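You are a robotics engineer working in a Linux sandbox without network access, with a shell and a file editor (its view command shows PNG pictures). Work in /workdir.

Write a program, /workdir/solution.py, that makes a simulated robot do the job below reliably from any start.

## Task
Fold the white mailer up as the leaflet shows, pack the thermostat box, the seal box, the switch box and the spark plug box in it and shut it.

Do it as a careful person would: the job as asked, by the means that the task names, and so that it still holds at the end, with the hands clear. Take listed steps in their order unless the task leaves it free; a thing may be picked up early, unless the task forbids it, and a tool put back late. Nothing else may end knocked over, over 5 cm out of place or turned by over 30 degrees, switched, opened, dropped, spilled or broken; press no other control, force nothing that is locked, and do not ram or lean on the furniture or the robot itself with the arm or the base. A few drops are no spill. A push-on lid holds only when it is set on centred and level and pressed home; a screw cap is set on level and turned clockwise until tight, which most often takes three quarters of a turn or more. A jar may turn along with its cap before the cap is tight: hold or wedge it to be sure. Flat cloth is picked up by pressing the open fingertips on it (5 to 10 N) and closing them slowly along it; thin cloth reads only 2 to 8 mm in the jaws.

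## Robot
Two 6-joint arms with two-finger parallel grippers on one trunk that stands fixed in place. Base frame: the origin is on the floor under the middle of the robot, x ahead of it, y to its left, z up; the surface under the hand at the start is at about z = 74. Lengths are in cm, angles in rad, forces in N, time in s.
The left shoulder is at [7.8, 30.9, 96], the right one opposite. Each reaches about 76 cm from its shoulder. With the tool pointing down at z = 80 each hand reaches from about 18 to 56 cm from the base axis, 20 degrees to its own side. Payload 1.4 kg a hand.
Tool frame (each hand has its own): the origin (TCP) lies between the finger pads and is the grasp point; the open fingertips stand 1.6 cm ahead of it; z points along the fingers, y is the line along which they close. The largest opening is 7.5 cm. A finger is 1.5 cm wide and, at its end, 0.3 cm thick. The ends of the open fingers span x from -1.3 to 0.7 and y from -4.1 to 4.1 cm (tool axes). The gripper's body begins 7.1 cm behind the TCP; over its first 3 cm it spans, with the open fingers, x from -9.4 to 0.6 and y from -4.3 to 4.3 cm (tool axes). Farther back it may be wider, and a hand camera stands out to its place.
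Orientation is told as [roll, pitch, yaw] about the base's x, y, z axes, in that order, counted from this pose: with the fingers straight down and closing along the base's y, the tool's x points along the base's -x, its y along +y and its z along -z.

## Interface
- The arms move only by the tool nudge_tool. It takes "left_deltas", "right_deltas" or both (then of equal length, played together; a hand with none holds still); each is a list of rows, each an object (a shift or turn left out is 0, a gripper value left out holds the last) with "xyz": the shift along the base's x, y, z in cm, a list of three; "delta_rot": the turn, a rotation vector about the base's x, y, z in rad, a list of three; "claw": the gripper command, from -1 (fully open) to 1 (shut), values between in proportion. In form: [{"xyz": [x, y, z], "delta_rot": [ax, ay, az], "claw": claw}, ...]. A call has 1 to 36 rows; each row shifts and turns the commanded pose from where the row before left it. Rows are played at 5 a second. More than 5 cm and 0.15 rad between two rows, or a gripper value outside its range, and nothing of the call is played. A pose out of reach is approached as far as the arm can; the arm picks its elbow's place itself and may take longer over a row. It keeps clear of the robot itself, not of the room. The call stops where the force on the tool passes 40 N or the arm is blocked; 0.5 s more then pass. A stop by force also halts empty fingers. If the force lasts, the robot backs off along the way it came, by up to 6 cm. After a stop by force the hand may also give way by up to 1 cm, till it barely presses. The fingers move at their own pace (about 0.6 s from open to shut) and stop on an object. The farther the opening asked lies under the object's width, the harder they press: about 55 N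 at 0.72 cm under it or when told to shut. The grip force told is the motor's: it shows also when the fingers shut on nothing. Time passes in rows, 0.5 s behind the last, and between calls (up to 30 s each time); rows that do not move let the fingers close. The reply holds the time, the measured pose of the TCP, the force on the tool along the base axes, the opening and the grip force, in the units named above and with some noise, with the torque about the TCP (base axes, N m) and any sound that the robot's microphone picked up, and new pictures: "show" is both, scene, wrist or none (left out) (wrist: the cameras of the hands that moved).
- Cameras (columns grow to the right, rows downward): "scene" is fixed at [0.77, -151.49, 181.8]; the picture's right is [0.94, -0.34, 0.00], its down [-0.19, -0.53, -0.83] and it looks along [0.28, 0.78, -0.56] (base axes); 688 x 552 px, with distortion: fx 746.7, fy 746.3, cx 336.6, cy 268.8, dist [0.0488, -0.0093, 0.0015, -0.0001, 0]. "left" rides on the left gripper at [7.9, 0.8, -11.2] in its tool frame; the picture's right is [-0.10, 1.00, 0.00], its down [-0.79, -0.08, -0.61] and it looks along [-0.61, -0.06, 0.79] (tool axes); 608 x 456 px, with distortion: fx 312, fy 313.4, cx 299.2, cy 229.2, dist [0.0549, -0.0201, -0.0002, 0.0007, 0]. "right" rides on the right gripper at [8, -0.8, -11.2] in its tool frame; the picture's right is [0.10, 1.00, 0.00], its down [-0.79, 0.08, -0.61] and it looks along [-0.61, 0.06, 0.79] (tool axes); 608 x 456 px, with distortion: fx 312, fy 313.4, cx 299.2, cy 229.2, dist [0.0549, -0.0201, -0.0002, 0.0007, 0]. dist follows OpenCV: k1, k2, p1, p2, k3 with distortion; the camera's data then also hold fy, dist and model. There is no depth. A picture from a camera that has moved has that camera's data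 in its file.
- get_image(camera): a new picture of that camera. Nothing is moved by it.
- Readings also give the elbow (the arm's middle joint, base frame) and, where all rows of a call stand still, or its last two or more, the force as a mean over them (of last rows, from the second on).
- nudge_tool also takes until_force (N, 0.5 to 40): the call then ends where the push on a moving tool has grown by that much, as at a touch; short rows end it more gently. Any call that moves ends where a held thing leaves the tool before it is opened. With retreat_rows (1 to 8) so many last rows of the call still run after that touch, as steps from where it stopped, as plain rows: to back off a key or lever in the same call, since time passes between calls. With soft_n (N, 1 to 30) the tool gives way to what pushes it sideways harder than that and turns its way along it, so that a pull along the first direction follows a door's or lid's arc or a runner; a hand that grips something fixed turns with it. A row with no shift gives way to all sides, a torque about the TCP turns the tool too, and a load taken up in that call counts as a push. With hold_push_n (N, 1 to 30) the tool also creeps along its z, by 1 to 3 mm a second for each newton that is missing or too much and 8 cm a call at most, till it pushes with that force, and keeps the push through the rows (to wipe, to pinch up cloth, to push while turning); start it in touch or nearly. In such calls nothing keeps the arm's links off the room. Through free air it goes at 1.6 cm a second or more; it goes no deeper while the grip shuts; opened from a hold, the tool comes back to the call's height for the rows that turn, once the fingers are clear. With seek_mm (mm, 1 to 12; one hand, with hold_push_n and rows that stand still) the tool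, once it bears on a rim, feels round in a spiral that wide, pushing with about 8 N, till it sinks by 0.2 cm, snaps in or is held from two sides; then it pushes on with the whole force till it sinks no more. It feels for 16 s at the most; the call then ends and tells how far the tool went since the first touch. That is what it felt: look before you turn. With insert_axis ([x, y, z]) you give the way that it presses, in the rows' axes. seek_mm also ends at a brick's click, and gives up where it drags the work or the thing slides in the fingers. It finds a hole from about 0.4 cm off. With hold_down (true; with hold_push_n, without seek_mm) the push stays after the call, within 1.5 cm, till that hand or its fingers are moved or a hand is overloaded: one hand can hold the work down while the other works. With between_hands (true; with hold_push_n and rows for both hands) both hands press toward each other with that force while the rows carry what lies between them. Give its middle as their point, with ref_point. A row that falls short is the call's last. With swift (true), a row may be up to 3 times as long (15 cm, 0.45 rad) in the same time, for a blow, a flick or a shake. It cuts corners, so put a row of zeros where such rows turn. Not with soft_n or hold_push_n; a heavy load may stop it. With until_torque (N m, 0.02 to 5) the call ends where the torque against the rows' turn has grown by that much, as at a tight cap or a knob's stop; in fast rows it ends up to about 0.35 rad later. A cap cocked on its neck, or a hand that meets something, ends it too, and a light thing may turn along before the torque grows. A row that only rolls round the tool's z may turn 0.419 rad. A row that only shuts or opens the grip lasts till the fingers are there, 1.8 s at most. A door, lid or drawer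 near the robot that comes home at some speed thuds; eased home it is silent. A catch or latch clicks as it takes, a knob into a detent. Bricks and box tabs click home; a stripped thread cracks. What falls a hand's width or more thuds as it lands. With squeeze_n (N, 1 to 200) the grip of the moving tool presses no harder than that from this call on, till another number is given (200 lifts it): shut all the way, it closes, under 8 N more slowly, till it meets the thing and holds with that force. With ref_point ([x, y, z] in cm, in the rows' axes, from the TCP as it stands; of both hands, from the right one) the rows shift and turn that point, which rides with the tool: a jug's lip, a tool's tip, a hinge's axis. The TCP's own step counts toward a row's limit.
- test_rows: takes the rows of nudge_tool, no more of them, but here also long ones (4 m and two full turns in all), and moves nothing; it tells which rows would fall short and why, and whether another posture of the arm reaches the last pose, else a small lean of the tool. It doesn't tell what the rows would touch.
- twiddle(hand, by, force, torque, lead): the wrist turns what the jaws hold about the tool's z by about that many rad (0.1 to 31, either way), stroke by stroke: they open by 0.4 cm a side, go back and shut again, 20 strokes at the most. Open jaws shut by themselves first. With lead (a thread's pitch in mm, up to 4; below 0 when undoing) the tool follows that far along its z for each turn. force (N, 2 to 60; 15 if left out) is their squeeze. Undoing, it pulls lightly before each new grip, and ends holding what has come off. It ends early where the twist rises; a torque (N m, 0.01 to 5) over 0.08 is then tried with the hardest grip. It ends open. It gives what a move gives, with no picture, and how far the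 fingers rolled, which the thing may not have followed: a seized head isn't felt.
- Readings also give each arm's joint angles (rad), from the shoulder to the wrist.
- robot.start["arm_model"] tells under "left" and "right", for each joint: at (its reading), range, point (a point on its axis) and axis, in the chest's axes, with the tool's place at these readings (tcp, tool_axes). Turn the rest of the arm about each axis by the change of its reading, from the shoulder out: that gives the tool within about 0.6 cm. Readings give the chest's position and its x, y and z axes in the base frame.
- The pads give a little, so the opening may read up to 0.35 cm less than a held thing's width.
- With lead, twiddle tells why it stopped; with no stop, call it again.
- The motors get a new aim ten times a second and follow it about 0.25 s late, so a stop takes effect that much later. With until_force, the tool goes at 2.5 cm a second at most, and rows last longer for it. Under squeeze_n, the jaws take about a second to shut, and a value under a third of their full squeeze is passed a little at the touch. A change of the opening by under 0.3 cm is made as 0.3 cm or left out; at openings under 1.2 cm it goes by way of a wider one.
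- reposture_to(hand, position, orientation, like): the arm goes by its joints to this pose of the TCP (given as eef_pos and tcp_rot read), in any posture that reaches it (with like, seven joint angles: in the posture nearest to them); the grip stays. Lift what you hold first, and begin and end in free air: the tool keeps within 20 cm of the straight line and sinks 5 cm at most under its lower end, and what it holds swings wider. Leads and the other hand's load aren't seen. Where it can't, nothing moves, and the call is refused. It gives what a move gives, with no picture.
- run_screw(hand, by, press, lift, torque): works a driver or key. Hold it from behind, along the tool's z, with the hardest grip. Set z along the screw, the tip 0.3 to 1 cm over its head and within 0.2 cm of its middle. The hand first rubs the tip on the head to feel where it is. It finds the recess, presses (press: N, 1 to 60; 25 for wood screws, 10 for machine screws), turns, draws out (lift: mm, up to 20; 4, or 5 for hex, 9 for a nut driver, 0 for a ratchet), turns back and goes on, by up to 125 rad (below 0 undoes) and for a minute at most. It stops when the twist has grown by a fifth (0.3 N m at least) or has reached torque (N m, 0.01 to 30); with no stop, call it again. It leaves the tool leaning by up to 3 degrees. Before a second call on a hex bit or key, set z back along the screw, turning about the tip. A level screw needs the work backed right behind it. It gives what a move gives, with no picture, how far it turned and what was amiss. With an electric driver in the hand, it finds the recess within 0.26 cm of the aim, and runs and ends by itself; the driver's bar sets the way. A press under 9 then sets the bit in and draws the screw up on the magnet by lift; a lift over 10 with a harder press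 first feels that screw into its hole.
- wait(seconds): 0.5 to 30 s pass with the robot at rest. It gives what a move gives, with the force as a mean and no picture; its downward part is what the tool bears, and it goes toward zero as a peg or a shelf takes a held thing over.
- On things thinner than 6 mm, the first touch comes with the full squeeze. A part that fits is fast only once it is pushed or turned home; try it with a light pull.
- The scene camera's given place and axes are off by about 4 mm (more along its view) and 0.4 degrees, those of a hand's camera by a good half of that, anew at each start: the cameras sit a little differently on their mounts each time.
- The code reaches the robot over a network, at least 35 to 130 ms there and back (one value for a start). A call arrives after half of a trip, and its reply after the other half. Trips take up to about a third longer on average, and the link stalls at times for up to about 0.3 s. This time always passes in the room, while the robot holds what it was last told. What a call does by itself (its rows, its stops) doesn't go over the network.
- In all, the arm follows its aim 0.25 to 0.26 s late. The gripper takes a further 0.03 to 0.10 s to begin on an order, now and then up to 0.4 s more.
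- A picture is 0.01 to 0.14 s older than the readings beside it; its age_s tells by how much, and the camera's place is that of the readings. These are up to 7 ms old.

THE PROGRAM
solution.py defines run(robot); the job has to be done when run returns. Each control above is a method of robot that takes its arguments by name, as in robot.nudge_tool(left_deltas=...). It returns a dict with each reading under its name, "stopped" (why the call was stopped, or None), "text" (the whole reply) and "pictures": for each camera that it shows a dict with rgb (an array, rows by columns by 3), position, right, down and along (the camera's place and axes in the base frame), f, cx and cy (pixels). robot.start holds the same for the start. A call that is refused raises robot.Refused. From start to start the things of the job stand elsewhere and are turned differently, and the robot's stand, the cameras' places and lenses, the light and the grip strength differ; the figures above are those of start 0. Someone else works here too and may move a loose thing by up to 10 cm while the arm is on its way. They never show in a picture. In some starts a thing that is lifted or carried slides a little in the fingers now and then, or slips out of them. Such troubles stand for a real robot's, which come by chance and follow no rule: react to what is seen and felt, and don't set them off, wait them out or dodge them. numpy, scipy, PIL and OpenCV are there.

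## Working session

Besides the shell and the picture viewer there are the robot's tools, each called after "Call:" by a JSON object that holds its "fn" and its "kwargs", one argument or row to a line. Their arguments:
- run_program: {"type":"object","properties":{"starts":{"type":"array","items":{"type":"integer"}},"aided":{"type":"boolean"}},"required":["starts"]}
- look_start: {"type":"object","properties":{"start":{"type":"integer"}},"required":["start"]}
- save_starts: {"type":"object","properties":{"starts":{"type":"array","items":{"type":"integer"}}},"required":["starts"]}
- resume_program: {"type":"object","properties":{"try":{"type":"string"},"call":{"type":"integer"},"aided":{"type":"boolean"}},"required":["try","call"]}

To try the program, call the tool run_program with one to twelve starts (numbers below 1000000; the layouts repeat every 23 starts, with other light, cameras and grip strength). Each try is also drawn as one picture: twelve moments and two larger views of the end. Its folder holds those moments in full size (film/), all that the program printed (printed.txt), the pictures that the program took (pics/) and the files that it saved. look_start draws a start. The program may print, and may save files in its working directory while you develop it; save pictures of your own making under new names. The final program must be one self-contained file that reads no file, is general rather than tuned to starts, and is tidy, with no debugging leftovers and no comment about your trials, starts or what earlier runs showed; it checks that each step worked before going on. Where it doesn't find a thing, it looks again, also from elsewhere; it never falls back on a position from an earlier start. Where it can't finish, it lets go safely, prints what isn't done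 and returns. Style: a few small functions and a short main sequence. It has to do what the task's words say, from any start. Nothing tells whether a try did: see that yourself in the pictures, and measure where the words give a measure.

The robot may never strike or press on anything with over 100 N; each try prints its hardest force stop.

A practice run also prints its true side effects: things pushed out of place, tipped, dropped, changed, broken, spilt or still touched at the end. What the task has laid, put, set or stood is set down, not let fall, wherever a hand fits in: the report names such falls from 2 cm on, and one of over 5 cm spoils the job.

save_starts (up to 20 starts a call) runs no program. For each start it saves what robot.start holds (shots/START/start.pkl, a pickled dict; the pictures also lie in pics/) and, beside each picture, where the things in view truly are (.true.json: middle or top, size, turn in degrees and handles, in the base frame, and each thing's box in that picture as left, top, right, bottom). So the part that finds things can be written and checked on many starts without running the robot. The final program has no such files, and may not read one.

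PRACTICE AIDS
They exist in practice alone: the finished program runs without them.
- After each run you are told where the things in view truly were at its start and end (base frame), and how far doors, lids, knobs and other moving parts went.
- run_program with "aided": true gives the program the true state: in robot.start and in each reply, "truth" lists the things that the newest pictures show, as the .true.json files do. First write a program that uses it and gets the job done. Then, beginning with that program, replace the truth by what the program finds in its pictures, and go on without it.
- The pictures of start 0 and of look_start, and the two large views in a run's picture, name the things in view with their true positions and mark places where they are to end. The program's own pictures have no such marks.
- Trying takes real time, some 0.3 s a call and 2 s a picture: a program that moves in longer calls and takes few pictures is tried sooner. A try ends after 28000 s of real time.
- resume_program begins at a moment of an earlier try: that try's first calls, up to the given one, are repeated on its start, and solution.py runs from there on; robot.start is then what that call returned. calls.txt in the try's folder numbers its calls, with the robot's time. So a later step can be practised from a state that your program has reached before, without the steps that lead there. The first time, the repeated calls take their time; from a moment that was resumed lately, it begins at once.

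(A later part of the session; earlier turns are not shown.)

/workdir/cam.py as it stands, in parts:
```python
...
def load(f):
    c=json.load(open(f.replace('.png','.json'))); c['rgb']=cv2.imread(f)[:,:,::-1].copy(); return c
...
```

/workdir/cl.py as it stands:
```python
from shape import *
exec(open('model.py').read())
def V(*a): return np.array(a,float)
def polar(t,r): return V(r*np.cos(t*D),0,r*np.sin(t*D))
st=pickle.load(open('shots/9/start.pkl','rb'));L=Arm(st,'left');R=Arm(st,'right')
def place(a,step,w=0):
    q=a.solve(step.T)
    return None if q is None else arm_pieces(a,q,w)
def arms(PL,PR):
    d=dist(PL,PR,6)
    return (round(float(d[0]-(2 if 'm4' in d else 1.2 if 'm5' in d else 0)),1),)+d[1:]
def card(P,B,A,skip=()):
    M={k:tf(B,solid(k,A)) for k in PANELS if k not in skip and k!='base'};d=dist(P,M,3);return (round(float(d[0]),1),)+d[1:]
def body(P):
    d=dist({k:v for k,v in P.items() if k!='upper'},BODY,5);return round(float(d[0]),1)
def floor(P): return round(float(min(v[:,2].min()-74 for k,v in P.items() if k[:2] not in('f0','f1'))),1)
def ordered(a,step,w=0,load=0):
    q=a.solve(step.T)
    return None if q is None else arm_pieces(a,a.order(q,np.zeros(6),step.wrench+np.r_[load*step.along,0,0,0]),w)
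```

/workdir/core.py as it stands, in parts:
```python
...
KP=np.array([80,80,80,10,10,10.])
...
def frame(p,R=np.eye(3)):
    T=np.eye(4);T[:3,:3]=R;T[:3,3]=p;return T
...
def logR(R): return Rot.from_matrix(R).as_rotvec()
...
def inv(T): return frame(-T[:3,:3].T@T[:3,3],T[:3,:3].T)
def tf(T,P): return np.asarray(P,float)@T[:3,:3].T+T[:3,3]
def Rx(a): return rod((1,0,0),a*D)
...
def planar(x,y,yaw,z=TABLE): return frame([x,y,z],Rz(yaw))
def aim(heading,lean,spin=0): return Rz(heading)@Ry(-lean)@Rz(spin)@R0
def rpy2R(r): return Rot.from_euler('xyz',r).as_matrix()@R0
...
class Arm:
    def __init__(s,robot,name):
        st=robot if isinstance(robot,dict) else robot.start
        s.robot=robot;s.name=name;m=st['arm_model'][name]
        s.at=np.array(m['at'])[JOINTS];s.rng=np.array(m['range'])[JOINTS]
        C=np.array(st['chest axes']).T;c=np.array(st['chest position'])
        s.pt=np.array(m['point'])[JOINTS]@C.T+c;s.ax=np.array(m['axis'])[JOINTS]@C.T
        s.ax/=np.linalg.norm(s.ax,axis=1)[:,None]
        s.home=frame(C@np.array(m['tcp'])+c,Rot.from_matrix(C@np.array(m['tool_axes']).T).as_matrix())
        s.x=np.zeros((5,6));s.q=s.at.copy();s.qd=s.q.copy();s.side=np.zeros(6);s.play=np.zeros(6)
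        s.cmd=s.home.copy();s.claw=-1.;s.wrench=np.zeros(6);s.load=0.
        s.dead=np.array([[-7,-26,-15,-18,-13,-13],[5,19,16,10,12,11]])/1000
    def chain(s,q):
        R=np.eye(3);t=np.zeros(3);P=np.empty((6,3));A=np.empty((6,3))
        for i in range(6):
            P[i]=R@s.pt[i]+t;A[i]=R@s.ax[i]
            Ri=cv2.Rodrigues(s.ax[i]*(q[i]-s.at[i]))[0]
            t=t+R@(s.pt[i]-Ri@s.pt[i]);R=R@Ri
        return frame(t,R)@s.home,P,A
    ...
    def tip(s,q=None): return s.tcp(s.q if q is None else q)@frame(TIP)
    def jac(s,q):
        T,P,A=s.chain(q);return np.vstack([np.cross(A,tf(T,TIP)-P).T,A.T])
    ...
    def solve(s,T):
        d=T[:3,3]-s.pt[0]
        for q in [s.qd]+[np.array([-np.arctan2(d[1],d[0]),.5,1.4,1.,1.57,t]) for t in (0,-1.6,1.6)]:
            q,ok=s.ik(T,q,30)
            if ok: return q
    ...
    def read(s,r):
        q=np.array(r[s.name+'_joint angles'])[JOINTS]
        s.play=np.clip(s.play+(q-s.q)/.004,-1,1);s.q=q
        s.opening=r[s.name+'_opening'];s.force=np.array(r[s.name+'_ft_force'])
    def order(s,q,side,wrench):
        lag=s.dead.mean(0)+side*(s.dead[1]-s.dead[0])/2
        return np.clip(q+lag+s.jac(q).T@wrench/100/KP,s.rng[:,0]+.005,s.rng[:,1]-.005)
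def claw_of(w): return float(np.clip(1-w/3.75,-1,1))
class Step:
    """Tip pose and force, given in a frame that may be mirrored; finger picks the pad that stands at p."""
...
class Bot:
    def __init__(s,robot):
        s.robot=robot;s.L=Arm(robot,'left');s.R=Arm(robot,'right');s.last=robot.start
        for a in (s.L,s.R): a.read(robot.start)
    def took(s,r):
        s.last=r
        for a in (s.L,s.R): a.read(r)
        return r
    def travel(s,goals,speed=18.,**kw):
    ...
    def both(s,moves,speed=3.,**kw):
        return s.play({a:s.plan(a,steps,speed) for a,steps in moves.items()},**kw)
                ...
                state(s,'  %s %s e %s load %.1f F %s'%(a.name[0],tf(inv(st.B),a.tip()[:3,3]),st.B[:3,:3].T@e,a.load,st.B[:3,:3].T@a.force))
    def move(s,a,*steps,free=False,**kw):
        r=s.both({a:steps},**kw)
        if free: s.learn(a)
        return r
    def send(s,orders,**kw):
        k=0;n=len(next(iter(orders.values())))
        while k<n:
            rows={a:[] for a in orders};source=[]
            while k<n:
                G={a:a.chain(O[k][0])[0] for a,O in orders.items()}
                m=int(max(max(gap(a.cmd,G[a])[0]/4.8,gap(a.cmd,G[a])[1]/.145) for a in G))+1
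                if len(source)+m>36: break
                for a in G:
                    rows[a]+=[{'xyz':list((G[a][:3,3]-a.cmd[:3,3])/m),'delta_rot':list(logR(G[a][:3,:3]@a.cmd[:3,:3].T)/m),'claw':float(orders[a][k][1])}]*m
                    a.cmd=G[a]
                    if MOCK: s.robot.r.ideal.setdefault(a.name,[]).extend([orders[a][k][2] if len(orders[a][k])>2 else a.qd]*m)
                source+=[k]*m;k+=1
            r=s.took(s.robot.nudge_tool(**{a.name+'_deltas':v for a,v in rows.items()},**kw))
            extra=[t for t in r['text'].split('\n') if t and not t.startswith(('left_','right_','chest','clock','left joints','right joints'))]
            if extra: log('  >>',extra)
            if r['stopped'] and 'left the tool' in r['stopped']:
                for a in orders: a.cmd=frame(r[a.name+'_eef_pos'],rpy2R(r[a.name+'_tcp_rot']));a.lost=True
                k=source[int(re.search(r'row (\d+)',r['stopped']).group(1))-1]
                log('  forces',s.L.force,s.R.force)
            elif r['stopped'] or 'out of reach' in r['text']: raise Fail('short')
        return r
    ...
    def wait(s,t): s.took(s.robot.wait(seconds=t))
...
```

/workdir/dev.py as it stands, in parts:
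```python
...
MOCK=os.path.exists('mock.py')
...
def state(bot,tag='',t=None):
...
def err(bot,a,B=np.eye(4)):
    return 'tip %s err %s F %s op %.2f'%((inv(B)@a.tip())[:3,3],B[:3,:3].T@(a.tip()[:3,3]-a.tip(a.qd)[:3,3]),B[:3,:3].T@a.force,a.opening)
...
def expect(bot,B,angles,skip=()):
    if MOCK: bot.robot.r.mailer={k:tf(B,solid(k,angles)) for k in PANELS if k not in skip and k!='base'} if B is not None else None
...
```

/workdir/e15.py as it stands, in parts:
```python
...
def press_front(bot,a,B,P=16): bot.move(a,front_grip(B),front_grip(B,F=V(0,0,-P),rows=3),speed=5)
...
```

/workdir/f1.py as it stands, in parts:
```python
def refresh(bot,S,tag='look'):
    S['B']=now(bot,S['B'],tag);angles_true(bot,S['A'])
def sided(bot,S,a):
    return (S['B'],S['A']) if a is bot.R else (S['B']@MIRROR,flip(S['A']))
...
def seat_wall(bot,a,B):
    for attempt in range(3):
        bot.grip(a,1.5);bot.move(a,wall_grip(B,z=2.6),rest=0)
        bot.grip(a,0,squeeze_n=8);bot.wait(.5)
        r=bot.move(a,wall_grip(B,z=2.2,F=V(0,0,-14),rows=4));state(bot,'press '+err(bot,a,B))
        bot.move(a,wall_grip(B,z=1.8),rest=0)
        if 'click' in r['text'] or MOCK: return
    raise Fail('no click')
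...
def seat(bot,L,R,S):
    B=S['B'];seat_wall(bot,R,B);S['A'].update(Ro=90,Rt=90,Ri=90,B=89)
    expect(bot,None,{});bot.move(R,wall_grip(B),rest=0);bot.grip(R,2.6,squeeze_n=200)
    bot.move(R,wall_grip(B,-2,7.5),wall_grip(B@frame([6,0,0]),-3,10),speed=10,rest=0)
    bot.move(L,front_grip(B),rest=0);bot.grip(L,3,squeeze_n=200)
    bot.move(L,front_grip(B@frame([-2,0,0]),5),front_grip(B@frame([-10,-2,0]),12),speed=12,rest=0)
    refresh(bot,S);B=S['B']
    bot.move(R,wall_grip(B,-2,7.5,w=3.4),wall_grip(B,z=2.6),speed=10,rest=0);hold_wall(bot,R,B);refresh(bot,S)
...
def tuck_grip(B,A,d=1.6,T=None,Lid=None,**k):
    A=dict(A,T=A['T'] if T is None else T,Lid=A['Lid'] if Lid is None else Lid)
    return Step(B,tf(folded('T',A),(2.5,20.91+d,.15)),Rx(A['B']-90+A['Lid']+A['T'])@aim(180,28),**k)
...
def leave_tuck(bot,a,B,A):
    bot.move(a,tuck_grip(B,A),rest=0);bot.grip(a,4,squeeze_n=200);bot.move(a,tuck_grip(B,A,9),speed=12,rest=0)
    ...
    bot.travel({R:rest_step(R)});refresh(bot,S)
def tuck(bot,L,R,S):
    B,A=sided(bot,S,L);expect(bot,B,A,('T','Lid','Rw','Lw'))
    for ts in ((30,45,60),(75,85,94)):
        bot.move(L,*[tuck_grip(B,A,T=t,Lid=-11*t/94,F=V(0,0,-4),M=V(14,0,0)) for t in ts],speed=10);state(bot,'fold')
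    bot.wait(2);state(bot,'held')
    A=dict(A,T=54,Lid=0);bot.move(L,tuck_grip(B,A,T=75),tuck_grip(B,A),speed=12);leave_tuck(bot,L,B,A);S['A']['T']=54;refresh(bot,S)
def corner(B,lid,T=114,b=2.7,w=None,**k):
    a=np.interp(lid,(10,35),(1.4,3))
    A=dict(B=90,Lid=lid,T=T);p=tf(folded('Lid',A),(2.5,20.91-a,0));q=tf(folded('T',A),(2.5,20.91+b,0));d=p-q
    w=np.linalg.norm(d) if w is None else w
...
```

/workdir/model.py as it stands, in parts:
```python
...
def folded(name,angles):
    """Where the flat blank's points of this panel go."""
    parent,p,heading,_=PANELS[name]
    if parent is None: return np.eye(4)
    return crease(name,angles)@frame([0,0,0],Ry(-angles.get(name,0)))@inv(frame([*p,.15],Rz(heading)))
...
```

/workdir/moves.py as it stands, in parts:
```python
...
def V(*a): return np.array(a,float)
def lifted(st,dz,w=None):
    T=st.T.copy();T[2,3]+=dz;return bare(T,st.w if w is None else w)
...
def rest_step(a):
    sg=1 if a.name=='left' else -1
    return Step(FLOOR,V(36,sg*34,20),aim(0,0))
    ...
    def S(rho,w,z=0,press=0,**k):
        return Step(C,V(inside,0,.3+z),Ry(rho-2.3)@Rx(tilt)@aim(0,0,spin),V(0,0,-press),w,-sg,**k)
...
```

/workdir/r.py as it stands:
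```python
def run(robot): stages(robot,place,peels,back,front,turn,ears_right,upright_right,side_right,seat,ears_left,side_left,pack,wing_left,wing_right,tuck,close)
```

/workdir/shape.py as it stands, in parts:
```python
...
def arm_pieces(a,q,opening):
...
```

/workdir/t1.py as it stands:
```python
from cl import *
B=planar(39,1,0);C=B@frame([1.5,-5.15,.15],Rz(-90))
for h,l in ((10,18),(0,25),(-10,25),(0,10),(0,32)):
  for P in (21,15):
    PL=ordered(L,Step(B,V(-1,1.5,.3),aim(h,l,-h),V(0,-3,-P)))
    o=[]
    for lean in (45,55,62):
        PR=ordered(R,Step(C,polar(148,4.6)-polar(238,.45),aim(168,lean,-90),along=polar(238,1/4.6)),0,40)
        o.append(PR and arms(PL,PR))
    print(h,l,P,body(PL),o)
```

View /tmp/a.png

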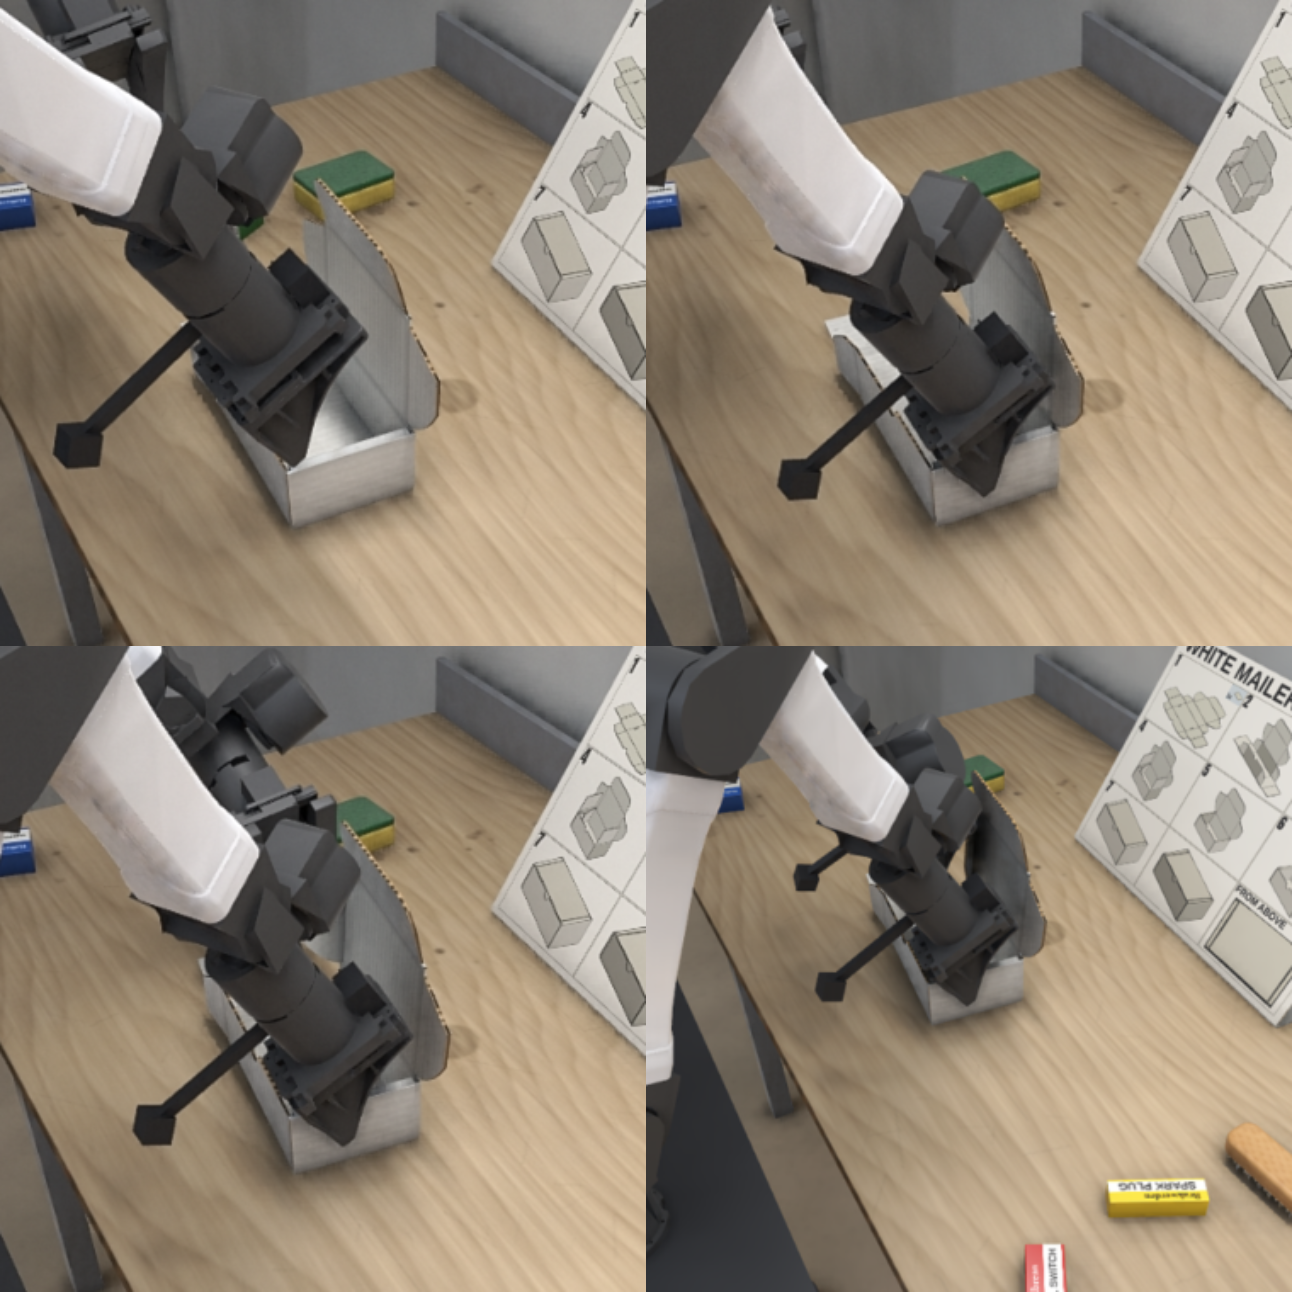

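```bash
cd /workdir; grep -n -A2 -B2 ">>" runs/042_start9/log.txt | cut -c1-330 | head -40; python3 - <<'E'
from core import *
ck=pickle.load(open('runs/045_start9/ck_seat.pkl','rb'));a=Arm(ck['start'],'left');a.__dict__.update(ck['L'])
T=a.chain(a.q)[0];print(T[:3,3]-a.cmd[:3,3],logR(T[:3,:3]@a.cmd[:3,:3].T))
ck=pickle.load(open('runs/042_start9/ck_side_right.pkl','rb'));a=Arm(ck['start'],'left');a.__dict__.update(ck['L'])
T=a.chain(a.q)[0];print(T[:3,3]-a.cmd[:3,3],logR(T[:3,:3]@a.cmd[:3,:3].T),a.force,a.q,a.qc)
E
```

```text
12-down 3.31 tip [-1.5   0.31  1.53] err [-0.15  0.3   0.43] F [ 3.1 -1.9  2.7] op 3.31 t=313 [40.5, -0.1, 74.1] yaw -90.0 tilt 0 B=86 F=89 Lfe=-6 Rbe=90 Rfe=90 Ri=54 Ro=90 Rt=99 Rw=1
13-close 2.59 tip [-1.14  0.35  1.52] err [0.01 0.42 0.42] F [ 0.3 -0.4  2.9] op 2.59 t=314 [40.5, -0.1, 74.1] yaw -90.0 tilt 0 B=86 F=90 Lfe=-6 Rbe=90 Rfe=90 Ri=66 Ro=90 Rt=95 Rw=1
14:  >> ['stopped in row 2 (right hand): the held thing left the tool; the commanded pose is now the measured one']
15-  forces [-0.7  0.3  4.6] [-0.5 -0.3  2.4]
16-close 1.66 tip [-0.65  0.35  1.5 ] err [0.11 0.4  0.43] F [-0.3  0.5  1.6] op 1.66 t=316 [40.5, -0.1, 74.1] yaw -90.0 tilt 0 B=86 F=90 Lfe=-6 Rbe=90 Rfe=90 Ri=98 Ro=90 Rt=74 Rw=1
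--
23-up g 0 tip [-0.51  0.26  2.32] err [-0.14  0.22  0.1 ] F [ 0.2 -0.4 -2.5] op 1.46 t=320 [40.5, -0.1, 74.1] yaw -90.0 tilt 0 B=86 F=89 Lfe=-6 Rbe=89 Rfe=90 Ri=106 Ro=90 Rt=70 Rw=1
24-light g 11 tip [-0.33 -0.02  2.25] err [ 0.03 -0.05  0.04] F [-0.4 -1.3 -0.6] op 0.92 t=324 [40.5, -0.1, 74.2] yaw -90.0 tilt 0 B=86 F=89 Lfe=-6 Rbe=90 Rfe=90 Ri=110 Ro=90 Rt=70 Rw=1
25:  >> ['heard: click']
26-press g 10 tip [-0.34 -0.16  1.79] err [-0.01 -0.14 -0.25] F [ 1.6 -1.9 12.1] op 0.94 t=326 [40.5, -0.1, 74.2] yaw -90.0 tilt 0 B=88 F=89 Lfe=-6 Rbe=90 Rfe=90 Ri=100 Ro=90 Rt=80 Rw=1
27-press g 10 tip [-0.2  -0.5   0.74] err [ 0.14 -0.5  -1.26] F [-0.8  1.4 12.2] op 0.94 t=327 [40.5, -0.1, 74.2] yaw -90.0 tilt 0 B=88 F=89 Lfe=-6 Rbe=90 Rfe=90 Ri=99 Ro=90 Rt=82 Rw=1
[ 4.29 -4.39  3.85] [-0.18 -0.12 -0.01]
[ 4.53 -4.68  4.91] [-0.21 -0.14 -0.02] [-0.5  0.5  2. ] [ 0.63  0.51  2.01  0.31  1.18 -0.82] [ 0.64  0.61  2.08  0.38  1.26 -0.81]
```

```bash
cd /workdir; python3 - <<'E'
s=open('core.py').read()
s=s.replace("""                for a in orders: a.cmd=frame(r[a.name+'_eef_pos'],rpy2R(r[a.name+'_tcp_rot']));a.lost=True
""","""                for a in (s.L,s.R):
                    a.cmd=frame(r[a.name+'_eef_pos'],rpy2R(r[a.name+'_tcp_rot']));a.lost=True
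                    orders.setdefault(a,[(a.qc,a.claw)]*n)
""")
s=s.replace("s.cmd=s.home.copy();","s.cmd=s.home.copy();s.qc=s.q.copy();")
open('core.py','w').write(s)
s=open('f1.py').read()
s=s.replace("    B=S['B'];seat_wall(bot,R,B);","    if bot.at=='side_right' and not MOCK: L.cmd=L.chain(L.q)[0];L.lost=True;press_front(bot,L,S['B'])\n    B=S['B'];seat_wall(bot,R,B);")
open('f1.py','w').write(s)
E
CK=runs/042_start9/ck_side_right.pkl ./mk moves.py e14.py e15.py e16.py e17.py f1.py r.py
```

```text
call 171
time 311.7999999999999 calls 157
```

Call:
{"fn": "resume_program", "kwargs": {
  "try": "042_start9",
  "call": 171,
  "aided": true
}}

```text
start 9: the program ran to its end; ended at 674 s after 201 calls; force stops 0; side effects: none; picture: runs/046_start9/film.png
truly, at the start (base frame, cm): white mailer middle [39.4, -4.5, 74.1], turned -91.0 degrees; thermostat box middle [35.1, 28.5, 75.3], turned 165.0 degrees; white mailer inside top [39.8, -4.5, 74.3], turned -91.0 degrees; seal box middle [52.8, 32.2, 74.9], turned -61.0 degrees; switch box middle [40.7, -30.8, 75.3], turned 60.0 degrees; spark plug box middle [45.7, -41.7, 75.1], turned 151.0 degrees; white mailer right front ear middle [31.3, -15.0, 74.1], turned to -0.0 degrees (shut 90.0, open 0.0); white mailer front wall middle [31.4, -4.3, 74.1], turned to 0.0 degrees (shut 90.0, open 0.0); white mailer right outer wall middle [39.2, -16.2, 74.1], turned to -0.0 degrees (shut 90.0, open 0.0); white mailer right wall top middle [39.1, -19.4, 74.1], turned to -0.0 degrees (shut 90.0, open 0.0); white mailer right inner wall middle [39.0, -22.6, 74.1], turned to -0.0 degrees (shut 90.0, open 0.0); white mailer right back ear middle [47.1, -15.4, 74.1], turned to 0.0 degrees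 (shut 90.0, open 0.0); white mailer back wall middle [47.5, -4.7, 74.1], turned to -0.0 degrees (shut 90.0, open 0.0); white mailer left front ear middle [31.8, 6.5, 74.1], turned to -0.0 degrees (shut 90.0, open 0.0); white mailer left outer wall middle [39.7, 7.3, 74.1], turned to -0.0 degrees (shut 90.0, open 0.0); white mailer left wall top middle [39.8, 10.5, 74.1], turned to -0.0 degrees (shut 90.0, open 0.0)
truly, at the end (base frame, cm): white mailer middle [45.2, -0.5, 74.1], turned -95.0 degrees; thermostat box middle [27.4, 39.1, 75.3], turned 166.0 degrees; white mailer inside top [45.6, -0.5, 74.3], turned -95.0 degrees; seal box middle [45.2, 3.8, 75.2], turned -6.0 degrees; switch box middle [44.9, -3.5, 75.6], turned -4.0 degrees; spark plug box middle [44.8, -3.8, 78.0], turned -95.0 degrees; nail brush middle [55.9, -45.0, 75.7], turned -85.0 degrees; white mailer right lid wing middle [44.5, -8.2, 81.8], turned to 89.5 degrees (shut 90.0, open 0.0); white mailer right wall top middle [44.4, -9.0, 80.0], turned to 83.6 degrees (shut 90.0, open 0.0); white mailer right outer wall middle [44.4, -9.3, 77.1], turned to 89.6 degrees (shut 90.0, open 0.0); white mailer right inner wall middle [44.5, -8.6, 77.2], turned to 95.7 degrees (shut 90.0, open 0.0); white mailer left front ear middle [43.0, 8.2, 76.9], turned to 89.5 degrees (shut 90.0, open 0.0); white mailer right back ear middle [47.3, -9.2, 76.9], turned to 89.4 degrees (shut 90.0, open 0.0); white mailer left outer wall middle [45.9, 8.3, 77.1], turned to 89.6 degrees (shut 90.0, open 0.0); white mailer left back ear middle [48.8, 7.7, 76.9], turned to 89.5 degrees (shut 90.0, open 0.0); white mailer tuck flap middle [40.4, -0.1, 86.9], turned to 39.6 degrees (shut 90.0, open 0.0)
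truly, parts that move: white mailer right front ear turns from 90 (shut) to 0 (open) degrees: -0 at the start, -0 to 89.8 on the way, 89.4 at the end; white mailer front wall turns from 90 (shut) to 0 (open) degrees: 0 at the start, 0 to 90.2 on the way, 90.2 at the end; white mailer right outer wall turns from 90 (shut) to 0 (open) degrees: -0 at the start, -0 to 90.3 on the way, 89.6 at the end; white mailer right wall top turns from 90 (shut) to 0 (open) degrees: -0 at the start, -0 to 84.2 on the way, 83.6 at the end; white mailer right inner wall turns from 90 (shut) to 0 (open) degrees: -0 at the start, -0 to 110.7 on the way, 95.7 at the end; white mailer right back ear turns from 90 (shut) to 0 (open) degrees: 0 at the start, 0 to 89.8 on the way, 89.4 at the end; white mailer back wall turns from 90 (shut) to 0 (open) degrees: -0 at the start, -0 to 91.3 on the way, 91.3 at the end; white mailer left front ear turns from 90 (shut) to 0 (open) degrees: -0 at the start, -6.3 to 156.4 on the way, 89.5 at the end
```

```bash
cd /workdir; ./v1 seat | grep -v " goal " | cut -c1-200
```

```text
# seat
 >> ['heard: click']
press tip [8.5 -1.33 1.37] err [-0.02 -0.31 -0.86] F [-0.9 1.1 13.] op 0.94 [40.5, -0.1] yaw -90.0 B=88 F=89 Lbe=-28 Lfe=-6 Rbe=89 Rfe=89 Ri=98 Ro=90 Rt=82 Rw=1
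look F=89 Lfe=-6 Lid=1 Rbe=89 Rfe=89 Ri=97 Ro=90 Rt=82 Rw=1 T=16
look [40.6, 0.0] yaw -90.0 B=88 F=89 Lfe=-6 Lid=1 Rbe=89 Rfe=89 Ri=98 Ro=90 Rt=82 Rw=1
CHECKPOINT seat 191
# ears_left
held Ri=98 Rt=83 
back Lfe=89 Ri=98 Rt=83 
held Ri=97 Rt=83
back Lfe=71 Ri=97 Rt=83 
ears pushed Lbe=120 Lfe=125 Ri=97 Rt=84
left Lbe=88 Lfe=89 Ri=97 Rt=84
look Lbe=88 Lfe=89 Lw=1 Rbe=89 Rfe=90 Ri=97 Ro=90 Rt=84
CHECKPOINT ears_left 220
# side_left
lifted [40.3, -0.1, 75.3] yaw -91.0 tilt 7 Ri=97 Rt=84 
under [40.3, 0.0, 75.4] yaw -90.0 tilt 7 Ri=97 Rt=84 
down [40.5, 0.1, 74.3] yaw -90.0 tilt 1 Li=6 Lo=12 Lt=7 Ri=97 Rt=84 
up 3.38 tip [1.18 0.08 7.53] err [-0.37 -0.26 0.35] F [1.1 2.8 -0.6] op 3.38 [40.5, 0.1] yaw -90.0 Lbe=90 Li=6 Lo=90 Lt=8 Ri=97 Rt=84
top 3.40 tip [-0.39 0.06 5.31] err [0.14 -0.2 0.] F [1.2 -1.8 3.3] op 3.40 Li=10 Lo=88 Lt=90 Ri=97 Rt=84
down 3.10 tip [-1.38 0.38 1.75] err [-0.03 0.38 0.65] F [2.1 -2.4 3.3] op 3.10 Li=54 Lt=98 Ri=97 Rt=84
close 0.92 tip [-0.43 0.41 1.66] err [0.11 0.58 0.65] F [-1.5 1.7 2.2] op 0.92 [40.6, 0.1] yaw -91.0 Li=111 Lo=90 Lt=69 Ri=97 Rt=84
pinch 0.86 tip [-0.48 0.43 1.68] err [0.06 0.6 0.67] F [-0. 0.8 0.2] op 0.86 Li=111 Lt=69 Ri=97 Rt=84
 >> ['heard: click']
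press tip [8.61 -1.22 1.61] err [0.09 -0.29 -0.73] F [-0. 0.6 11.7] op 0.95 Li=99 Lt=82 Ri=96 Rt=84
look F=90 Lbe=90 Lfe=90 Li=99 Lo=90 Rbe=90 Rfe=90 Ri=96 Ro=90 Rt=84 Rw=1
look [40.6, 0.3] yaw -91.0 Lfe=89 Li=98 Lo=90 Lt=81 Lw=1 Rfe=89 Ro=90 Rt=84 Rw=1
CHECKPOINT side_left 245
# pack
box grip 0.0 thermostat box 38 345.0
tip [3.3 0.15 1.2] err [0.01 0.01 0.11] F [-0.81 -0.59 2.1] op 0.00
look Lfe=89 Li=98 Lo=90 Lt=81 Lw=1 Rfe=89 Ro=90 Rt=84 Rw=1
[('thermo', array([-38.56, -13.88, 1.3]), 166.0, 0)]
box grip 3.13 switch box 38 60.0
tip [3.03 0.12 1.11] err [0.04 -0.1 0.03] F [-0.28 -1.11 0.8] op 3.13
look Lfe=89 Li=98 Lo=90 Lt=81 Lw=1 Rfe=89 Ro=90 Rt=84 Rw=1
[('switch', array([2.9 , 0.05, 1.6]), -1.0, 0)]
box grip 3.85 seal box 38 -61.0
tip [4.43 -0.15 3.59] err [0.12 -0.14 -0.09] F [-0.4 0.01 1.9] op 3.85
look Lfe=89 Lo=90 Lt=81 Lw=1 Rfe=89 Ri=96 Ro=90 Rt=84 Rw=1
[('seal b', array([-4.3 , -0.18, 1.2]), -2.0, 0)]
box grip 2.27 spark plug box 20 331.0
tip [2.69 -0.03 4.13] err [0.31 -0.1 0.17] F [3.25 -2.94 3.5] op 2.27
look Lfe=89 Lo=90 Lt=81 Lw=1 Rfe=89 Ri=96 Ro=90 Rt=84 Rw=1
[('spark ', array([3.1 , 0.05, 4.]), -92.0, 0)]
CHECKPOINT pack 306
# wing_left
tuck held 0.22 [40.7, 0.3] yaw -91.0 tilt 1 Lid=-2 Lt=81 Ri=96 Rt=84 T=20
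look B=89 Lid=-2 Lt=81 Lw=1 Rbe=89 Ri=96 Ro=90 Rt=84 Rw=1 T=20
held Li=98 Lt=81 
back Li=98 Lt=81 Lw=89 Rt=84 
look [40.9, 0.1] yaw -91.0 Lfe=89 Li=98 Lo=90 Lt=81 Lw=89 Rfe=89 Ro=90 Rt=84 Rw=1
CHECKPOINT wing_left 327
# wing_right
tuck held 0.22 [41.1, 0.2] yaw -92.0 Li=98 Lt=81 Rt=84 T=19
look B=90 Lbe=89 Li=98 Lo=90 Lt=81 Lw=89 Rt=84 Rw=1 T=19
held Ri=96 Rt=84 
back Lt=81 Ri=96 Rt=84 Rw=91 
look B=90 Lbe=89 Li=98 Lid=-1 Lo=90 Lt=81 Lw=89 Rt=84 Rw=91 T=22
CHECKPOINT wing_right 345
# tuck
fold [41.1, 0.3, 74.5] yaw -93.0 tilt 4 Li=98 Lt=81 Rt=84 T=57
fold [41.1, 0.3, 74.8] yaw -93.0 tilt 7 Li=98 Lt=81 T=89
held [41.1, 0.3, 74.7] yaw -93.0 tilt 7 Li=98 Lt=81 
look [43.4, 0.0] yaw -92.0 F=90 Lfe=89 Li=98 Lid=1 Lo=90 Lt=81 Lw=89 Rt=84 Rw=91 T=46
CHECKPOINT tuck 353
# close
down tip [2.23 4.41 17.12] err [-0.29 0.1 0.46] F [-1.71 5.46 3.2] op 4.61 Li=98 Lid=4 Lt=81 Rt=84 T=61
down tip [2.26 3.63 16.43] err [-0.55 -0.06 1.03] F [-1.04 4.64 2.4] op 4.30 Li=98 Lid=7 Lt=81 Rt=84 T=70
down tip [2.21 2.34 15.66] err [-0.22 -0.07 1.26] F [-0.97 3.84 5.2] op 2.83 Li=98 Lid=9 Lt=81 Rt=84 T=82
lid 20 tip [2.22 1.34 14.95] err [-0.35 0.16 1.47] F [-0.8 5.83 5.2] op 2.83 Li=98 Lid=14 Lt=81 T=86
lid 35 tip [2.24 -0.81 12.99] err [-0.26 -0.41 1.19] F [0.67 1.88 4.] op 3.46 Li=98 Lid=31 Lt=81 
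lid 50 tip [1.96 -2.39 10.75] err [-0.48 -0.62 0.58] F [-0.34 1.61 2.7] op 3.47 [44.1, -0.3] yaw -93.0 Li=98 Lid=50 Lt=81 T=81
lid 58 tip [1.88 -2.67 9.66] err [-0.63 -0.42 0.49] F [-0.95 1.53 1.1] op 3.44 [44.8, -0.5] yaw -94.0 Li=98 Lid=60 Lt=81 T=72
lid 65 tip [1.83 -3.09 8.63] err [-0.67 -0.51 0.38] F [-1.25 1.44 1.] op 3.44 [45.0, -0.6] yaw -94.0 Li=98 Lid=67 Lt=81 T=67
lid 71 tip [1.87 -3.23 7.84] err [-0.6 -0.48 0.27] F [0.68 -0.72 2.9] op 3.44 [45.1, -0.6] yaw -95.0 Li=98 Lid=72 Lt=81 T=65
free [45.2, -0.6] yaw -95.0 Li=98 Lid=68 Lt=81 T=49
press tip [2.06 -4.15 6.2] err [-0.29 0.41 0.62] F [1.83 -2.17 2.4] op 6.55 Li=98 Lid=75 Lt=81 
press tip [2.37 -4.46 4.17] err [-0.28 -0.38 0.27] F [0.86 -1.13 7.2] op 6.55 [45.1, -0.6] yaw -94.0 Li=98 Lid=86 Lt=81 T=41
press tip [2.41 -4.79 3.64] err [-0.09 -0.57 -0.28] F [0.87 -0.83 14.3] op 6.62 Li=98 Lt=81 T=33
press tip [2.29 -4.39 4.09] err [-0.2 -0.12 0.23] F [0.75 -1.53 3.6] op 6.55 Li=98 Lt=81 T=36
up Li=98 Lid=50 Lt=81 Rt=84 T=39
look [45.2, -0.5] yaw -95.0 Lbe=90 Lfe=90 Lo=90 Lw=89 Rbe=89 Rfe=89 Ri=96 Ro=90 Rt=84 Rw=90 T=40
CHECKPOINT close 372
```

View /workdir/runs/046_start9/film.png

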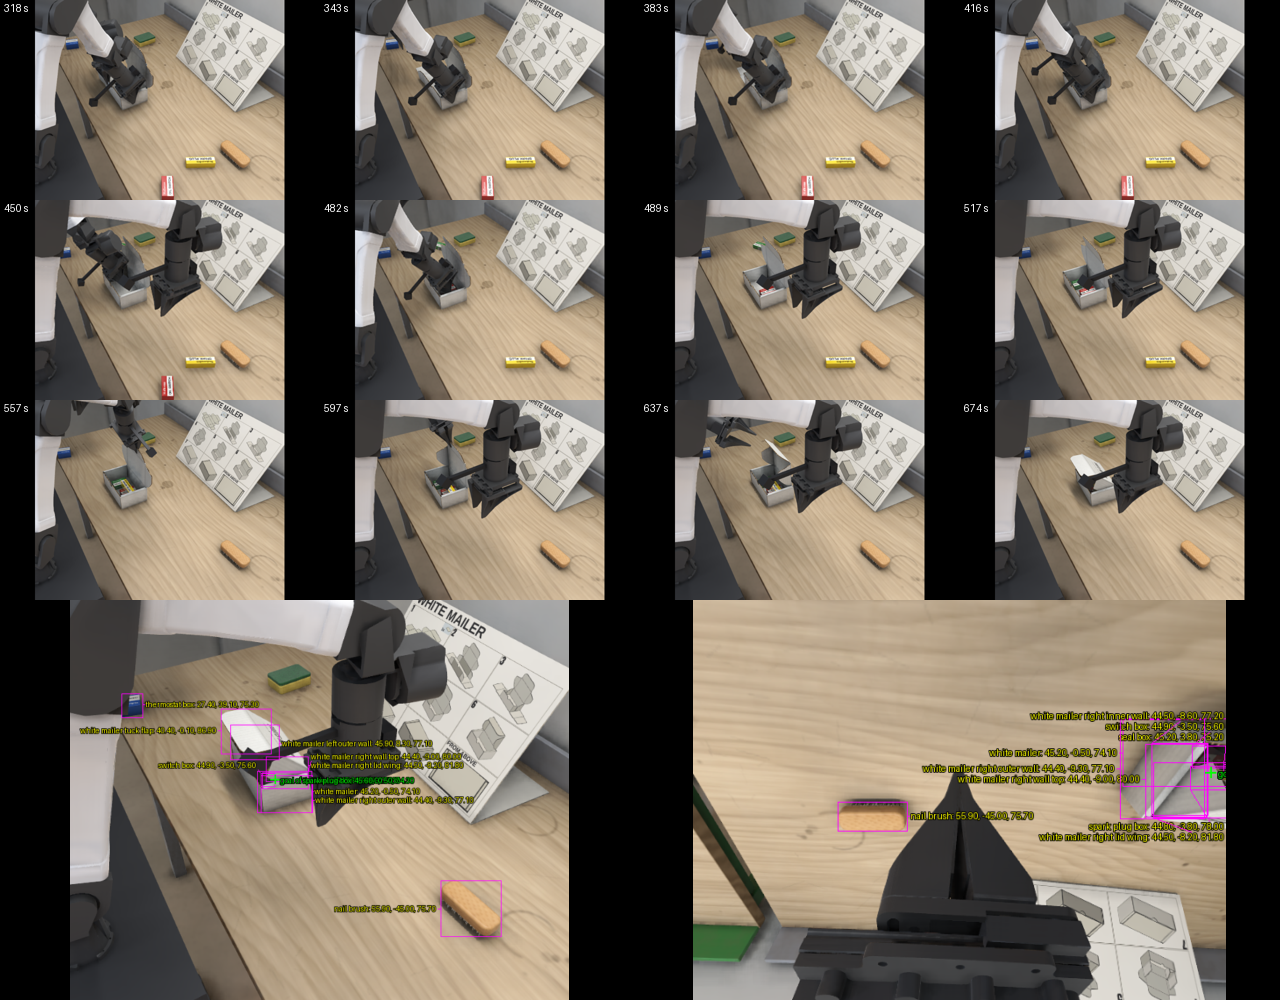

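```bash
cd /workdir; python3 - <<'E'
s=open('core.py').read()
s=s.replace("return np.clip(q+lag+s.jac(q).T@wrench/100/KP,","return np.clip(q+lag+s.bias+s.jac(q).T@wrench/100/KP,")
s=s.replace("s.qc=s.q.copy();","s.qc=s.q.copy();s.bias=np.zeros(6);")
s=s.replace("    def move(s,a,*steps","""    def firm(s,moves,gain=.8,most=10,**kw):
        r=s.both(moves,**kw)
        for a in moves:
            a.bias=a.bias+gain*(a.qd-a.q);J=a.jac(a.q)[:3]
            a.bias*=min(1,most/np.linalg.norm(np.linalg.solve((J/KP/100)@J.T,J@a.bias)))
        return r
    def move(s,a,*steps""")
open('core.py','w').write(s)
E
cat > f2.py <<'E'
def corner(B,lid,T,tilt,b=3.6,clear=.3,w=None,**k):
    """One fingertip on the tuck flap, the other over the lid."""
    A=dict(B=90,Lid=lid,T=T);q=tf(folded('T',A),(0,20.91+b,0));P=folded('Lid',A);u=Rx(tilt)@V(0,1,0)
    span=(tf(inv(P),q)[2]+clear)/-(P[:3,2]@u)
    return Step(B,q+span*u,Rx(tilt)@aim(180,28),w=span if w is None else w,finger=-1,**k)
def backstop(B,y=5.9,x=0,z=3,**k): return Step(B,V(x,y,z),aim(195,55,-90),w=0,**k)
def close(bot,L,R,S):
    B,A=sided(bot,S,L);expect(bot,B,A,('T','Lid','Rw','Lw'));N=S['B']
    bot.travel({R:backstop(N,9,12,8)});bot.move(R,backstop(N,7.5,2),backstop(N),speed=10,free=True)
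    first=corner(B,0,max(A['T'],40),0,clear=1.2)
    bot.move(L,lifted(first,6),lifted(first,1),speed=12,free=True)
    for lid,T,tilt,clear in ((1,70,0,.8),(4,92,0,.4),(9,110,3,.3),(22,116,10,.3),(38,118,17,.3),(50,118,22,.3),(59,116,25,.3),(67,110,27,.2),(68,108,27,.1)):
        bot.firm({L:[corner(B,lid,T,tilt,clear=clear)],R:[backstop(N,5.75)]},speed=5,squeeze_n=25)
        state(bot,'lid %d %s R %s'%(lid,err(bot,L,B),tf(inv(N),R.tip()[:3,3])))
    top=lambda lid,P,w=7:Step(B,tf(folded('Lid',dict(B=90,Lid=lid)),(0,17.3,0)),Rx(20)@aim(180,28),V(0,0,-P),w,-1,rows=3)
    L.bias*=0;R.bias*=0
    for lid,P in ((70,3),(80,3),(90,5),(90,12),(90,20),(90,0)):
        bot.move(L,top(lid,P),speed=4,squeeze_n=200);state(bot,'press %s'%err(bot,L,B))
    bot.move(L,lifted(top(90,0),9),speed=5);state(bot,'up')
    bot.move(R,backstop(N,7.5,2),backstop(N,9,12,8),speed=10)
    bot.travel({a:rest_step(a) for a in (L,R)});bot.wait(5);refresh(bot,S)
E
CK=runs/046_start9/ck_tuck.pkl MG=MOCK ./mk moves.py e14.py e15.py e16.py e17.py f1.py f2.py r.py
```

```text
call 353
FAIL right out of reach [ 51.98 -12.31  82.  ]
time 0 calls 0
```

```bash
cd /workdir; cat > /tmp/t.py <<'E'
from cl import *
for X in (40,43.4):
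  N=planar(X,0,-90);A=dict(B=90,F=90,Rw=90,Lw=90,Ro=90,Lo=90,Rt=90,Lt=90,Ri=90,Li=90,Rfe=90,Lfe=90,Rbe=90,Lbe=90,T=50)
  for h,l,s in [(195,55,-90),(195,55,90),(180,55,90),(185,55,70),(190,55,60),(190,60,45),(195,60,30),(185,45,90)]:
    o=[]
    for p in ((0,5.9,3),(12,9,8)):
        st_=Step(N,V(*p),aim(h,l,s));q=R.solve(st_.T)
        o.append(None if q is None else (q.round(1),card(arm_pieces(R,q,0),N,A),floor(arm_pieces(R,q,0)),tf(inv(N),arm_pieces(R,q,0)['cam'].mean(0)).round()))
    print(X,h,l,s,o[0],o[1] is not None)
E
PYTHONPATH=. python3 /tmp/t.py
```

```text
Traceback (most recent call last):
  File "/tmp/t.py", line 1, in <module>
    from cl import *
  File "/workdir/cl.py", line 1, in <module>
    from shape import *
  File "/workdir/shape.py", line 1, in <module>
    from core import *
  File "/workdir/core.py", line 1, in <module>
    import numpy as np, cv2, pickle, time, re
ModuleNotFoundError: No module named 'cv2'
```

```bash
cd /workdir; cp /tmp/t.py t1.py; python3 t1.py
```

```text
40 195 55 -90 (array([0.3, 1.2, 1. , 0.8, 0.6, 0.1]), (0.0, 'f0+1', 'B'), 3.9, array([13.,  1., 10.])) False
40 195 55 90 None False
40 180 55 90 None False
40 185 55 70 None False
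40 190 55 60 None False
40 190 60 45 (array([ 0.4,  0.8,  1.7,  0.2,  0.6, -2. ]), (0.0, 'f0+1', 'B'), 3.5, array([13., 15.,  5.])) False
40 195 60 30 (array([ 0.4,  0.9,  1.6,  0.5,  0.5, -1.9]), (0.0, 'f3-1', 'Lid'), 2.4, array([13., 15.,  4.])) False
40 185 45 90 None False
43.4 195 55 -90 (array([0.3, 1.6, 0.2, 1.2, 0.6, 0.1]), (0.0, 'f0+1', 'B'), 3.9, array([13.,  1., 10.])) False
43.4 195 55 90 None False
43.4 180 55 90 None False
43.4 185 55 70 None False
43.4 190 55 60 None False
43.4 190 60 45 (array([ 0.3,  0.9,  1.5,  0.4,  0.5, -2. ]), (0.0, 'f0+1', 'B'), 3.5, array([13., 15.,  5.])) False
43.4 195 60 30 (array([ 0.3,  1. ,  1.3,  0.7,  0.5, -1.9]), (0.0, 'f3-1', 'Lid'), 2.4, array([13., 15.,  4.])) False
43.4 185 45 90 None False
```

```bash
cd /workdir; python3 - <<'E'
s=open('f2.py').read()
s=s.replace("    bot.travel({R:backstop(N,9,12,8)});bot.move(R,backstop(N,7.5,2),backstop(N),speed=10,free=True)\n","")
s=s.replace("bot.move(R,backstop(N,7.5,2),backstop(N,9,12,8),speed=10)","bot.move(R,backstop(N,6.8,2),backstop(N,6.8,11,8),speed=10)")
s=s.replace("def close(","""def tuck(bot,L,R,S):
    B,A=sided(bot,S,L);N=S['B'];expect(bot,B,A,('T',))
    bot.travel({R:backstop(N,6.8,16,8)});bot.move(R,backstop(N,6.8,9),backstop(N,6.8,1),backstop(N),speed=10,free=True);state(bot,'stop')
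    expect(bot,B,A,('T','Lid','Rw','Lw'))
    for ts in ((30,45,60),(75,85,94)):
        bot.move(L,*[tuck_grip(B,A,T=t,Lid=-11*t/94,F=V(0,0,-4),M=V(14,0,0)) for t in ts],speed=10);state(bot,'fold '+err(bot,L,B))
    bot.wait(2);state(bot,'held')
    A=dict(A,T=54,Lid=0);bot.move(L,tuck_grip(B,A,T=75),tuck_grip(B,A),speed=12);state(bot,'back');leave_tuck(bot,L,B,A);S['A']['T']=54;refresh(bot,S)
def close(""")
open('f2.py','w').write(s)
E
CK=runs/046_start9/ck_wing_right.pkl MG=MOCK ./mk moves.py e14.py e15.py e16.py e17.py f1.py f2.py r.py
```

```text
call 345
   MOCK ['tuck:767'] {'r B': (0.0, 'f0-1'), 'r Lid': (0.5, 'f2+1')}
   MOCK ['tuck:770'] {'r B': (0.0, 'f0-1')}
   MOCK ['tuck:772'] {'r B': (0.0, 'f0-1')}
   MOCK ['leave_tuck:720', 'tuck:772'] {'r B': (0.0, 'f0-1')}
   MOCK ['grip:194', 'leave_tuck:720', 'tuck:772'] {'r B': (0.0, 'f0-1')}
   MOCK ['leave_tuck:720', 'tuck:772'] {'r B': (0.0, 'f0-1')}
FAIL left out of reach [45.51  0.05 98.15] [ 0.58  0.87  0.49  1.5   1.16 -0.92]
time 17.6 calls 8
```

```bash
cd /workdir; sed -i 's/lifted(first,6),lifted(first,1)/lifted(first,2.8),lifted(first,1)/' f2.py
CK=runs/046_start9/ck_wing_right.pkl MG=MOCK ./mk moves.py e14.py e15.py e16.py e17.py f1.py f2.py r.py | grep -v "{'r B': (0.0, 'f0-1')}"
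```

```text
call 345
   MOCK ['tuck:767'] {'r B': (0.0, 'f0-1'), 'r Lid': (0.5, 'f2+1')}
   MOCK ['firm:146', 'close:778'] {'r B': (0.0, 'f1+1')}
   MOCK ['firm:146', 'close:778'] {'l F': (0.5, 'f0-1'), 'r B': (0.0, 'f1+1')}
   MOCK ['firm:146', 'close:778'] {'l F': (0.2, 'f0-1'), 'r B': (0.0, 'f1+1')}
   MOCK ['close:783'] {'r B': (0.0, 'f1+1')}
   MOCK ['close:784'] {'r B': (0.0, 'f1+1')}
time 56.19999999999999 calls 27/workdir/solution.py:149: RuntimeWarning: divide by zero encountered in scalar divide
  a.bias*=min(1,most/np.linalg.norm(np.linalg.solve((J/KP/100)@J.T,J@a.bias)))
```

```bash
cd /workdir; sed -i 's|a.bias\*=min(1,most/np.linalg.norm(np.linalg.solve((J/KP/100)@J.T,J@a.bias)))|a.bias*=most/max(most,np.linalg.norm(np.linalg.solve((J/KP/100)@J.T,J@a.bias)))|' core.py
CK=runs/046_start9/ck_wing_right.pkl ./mk moves.py e14.py e15.py e16.py e17.py f1.py f2.py r.py
```

```text
call 345
time 56.19999999999999 calls 27
```

Call:
{"fn": "resume_program", "kwargs": {
  "try": "046_start9",
  "call": 345,
  "aided": true
}}

```text
start 9: the program ran to its end; ended at 683 s after 31 calls; force stops 0; side effects: none; picture: runs/047_start9/film.png
truly, at the start (base frame, cm): white mailer middle [39.4, -4.5, 74.1], turned -91.0 degrees; thermostat box middle [35.1, 28.5, 75.3], turned 165.0 degrees; white mailer inside top [39.8, -4.5, 74.3], turned -91.0 degrees; seal box middle [52.8, 32.2, 74.9], turned -61.0 degrees; switch box middle [40.7, -30.8, 75.3], turned 60.0 degrees; spark plug box middle [45.7, -41.7, 75.1], turned 151.0 degrees; white mailer right front ear middle [31.3, -15.0, 74.1], turned to -0.0 degrees (shut 90.0, open 0.0); white mailer front wall middle [31.4, -4.3, 74.1], turned to 0.0 degrees (shut 90.0, open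 0.0); white mailer right outer wall middle [39.2, -16.2, 74.1], turned to -0.0 degrees (shut 90.0, open 0.0); white mailer right wall top middle [39.1, -19.4, 74.1], turned to -0.0 degrees (shut 90.0, open 0.0); white mailer right inner wall middle [39.0, -22.6, 74.1], turned to -0.0 degrees (shut 90.0, open 0.0); white mailer right back ear middle [47.1, -15.4, 74.1], turned to 0.0 degrees (shut 90.0, open 0.0); white mailer back wall middle [47.5, -4.7, 74.1], turned to -0.0 degrees (shut 90.0, open 0.0); white mailer left front ear middle [31.8, 6.5, 74.1], turned to -0.0 degrees (shut 90.0, open 0.0); white mailer left outer wall middle [39.7, 7.3, 74.1], turned to -0.0 degrees (shut 90.0, open 0.0); white mailer left wall top middle [39.8, 10.5, 74.1], turned to -0.0 degrees (shut 90.0, open 0.0)
truly, at the end (base frame, cm): white mailer middle [40.4, 1.3, 74.1], turned -100.0 degrees; thermostat box middle [27.4, 39.1, 75.3], turned 166.0 degrees; white mailer inside top [40.8, 1.3, 74.3], turned -100.0 degrees; seal box middle [40.8, 5.5, 75.2], turned -10.0 degrees; switch box middle [40.0, -1.7, 75.6], turned -9.0 degrees; spark plug box middle [39.9, -1.9, 78.0], turned -100.0 degrees; white mailer left wall top middle [41.8, 9.7, 80.0], turned to 81.1 degrees (shut 90.0, open 0.0); nail brush middle [55.9, -45.0, 75.7], turned -85.0 degrees; white mailer right lid wing middle [40.0, -6.4, 83.5], turned to 89.9 degrees (shut 90.0, open 0.0); white mailer left front ear middle [39.0, 10.2, 76.9], turned to 89.4 degrees (shut 90.0, open 0.0); white mailer left outer wall middle [41.9, 10.0, 77.1], turned to 89.6 degrees (shut 90.0, open 0.0); white mailer right wall top middle [38.9, -7.1, 80.0], turned to 83.6 degrees (shut 90.0, open 0.0); white mailer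 left inner wall middle [41.8, 9.4, 77.2], turned to 98.1 degrees (shut 90.0, open 0.0); white mailer left back ear middle [44.7, 9.2, 76.9], turned to 89.5 degrees (shut 90.0, open 0.0); white mailer right outer wall middle [38.8, -7.4, 77.1], turned to 89.5 degrees (shut 90.0, open 0.0); white mailer right back ear middle [41.7, -7.6, 76.9], turned to 89.4 degrees (shut 90.0, open 0.0)
truly, parts that move: white mailer right front ear turns from 90 (shut) to 0 (open) degrees: -0 at the start, -0 to 89.8 on the way, 89.4 at the end; white mailer front wall turns from 90 (shut) to 0 (open) degrees: 0 at the start, 0 to 89.7 on the way, 89.3 at the end; white mailer right outer wall turns from 90 (shut) to 0 (open) degrees: -0 at the start, -0 to 90.3 on the way, 89.5 at the end; white mailer right wall top turns from 90 (shut) to 0 (open) degrees: -0 at the start, -0 to 84.2 on the way, 83.6 at the end; white mailer right inner wall turns from 90 (shut) to 0 (open) degrees: -0 at the start, -0 to 110.7 on the way, 95.7 at the end; white mailer right back ear turns from 90 (shut) to 0 (open) degrees: 0 at the start, 0 to 89.8 on the way, 89.4 at the end; white mailer back wall turns from 90 (shut) to 0 (open) degrees: -0 at the start, -0 to 91.3 on the way, 91 at the end; white mailer left front ear turns from 90 (shut) to 0 (open) degrees: -0 at the start, -6.3 to 156.4 on the way, 89.4 at the end
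```

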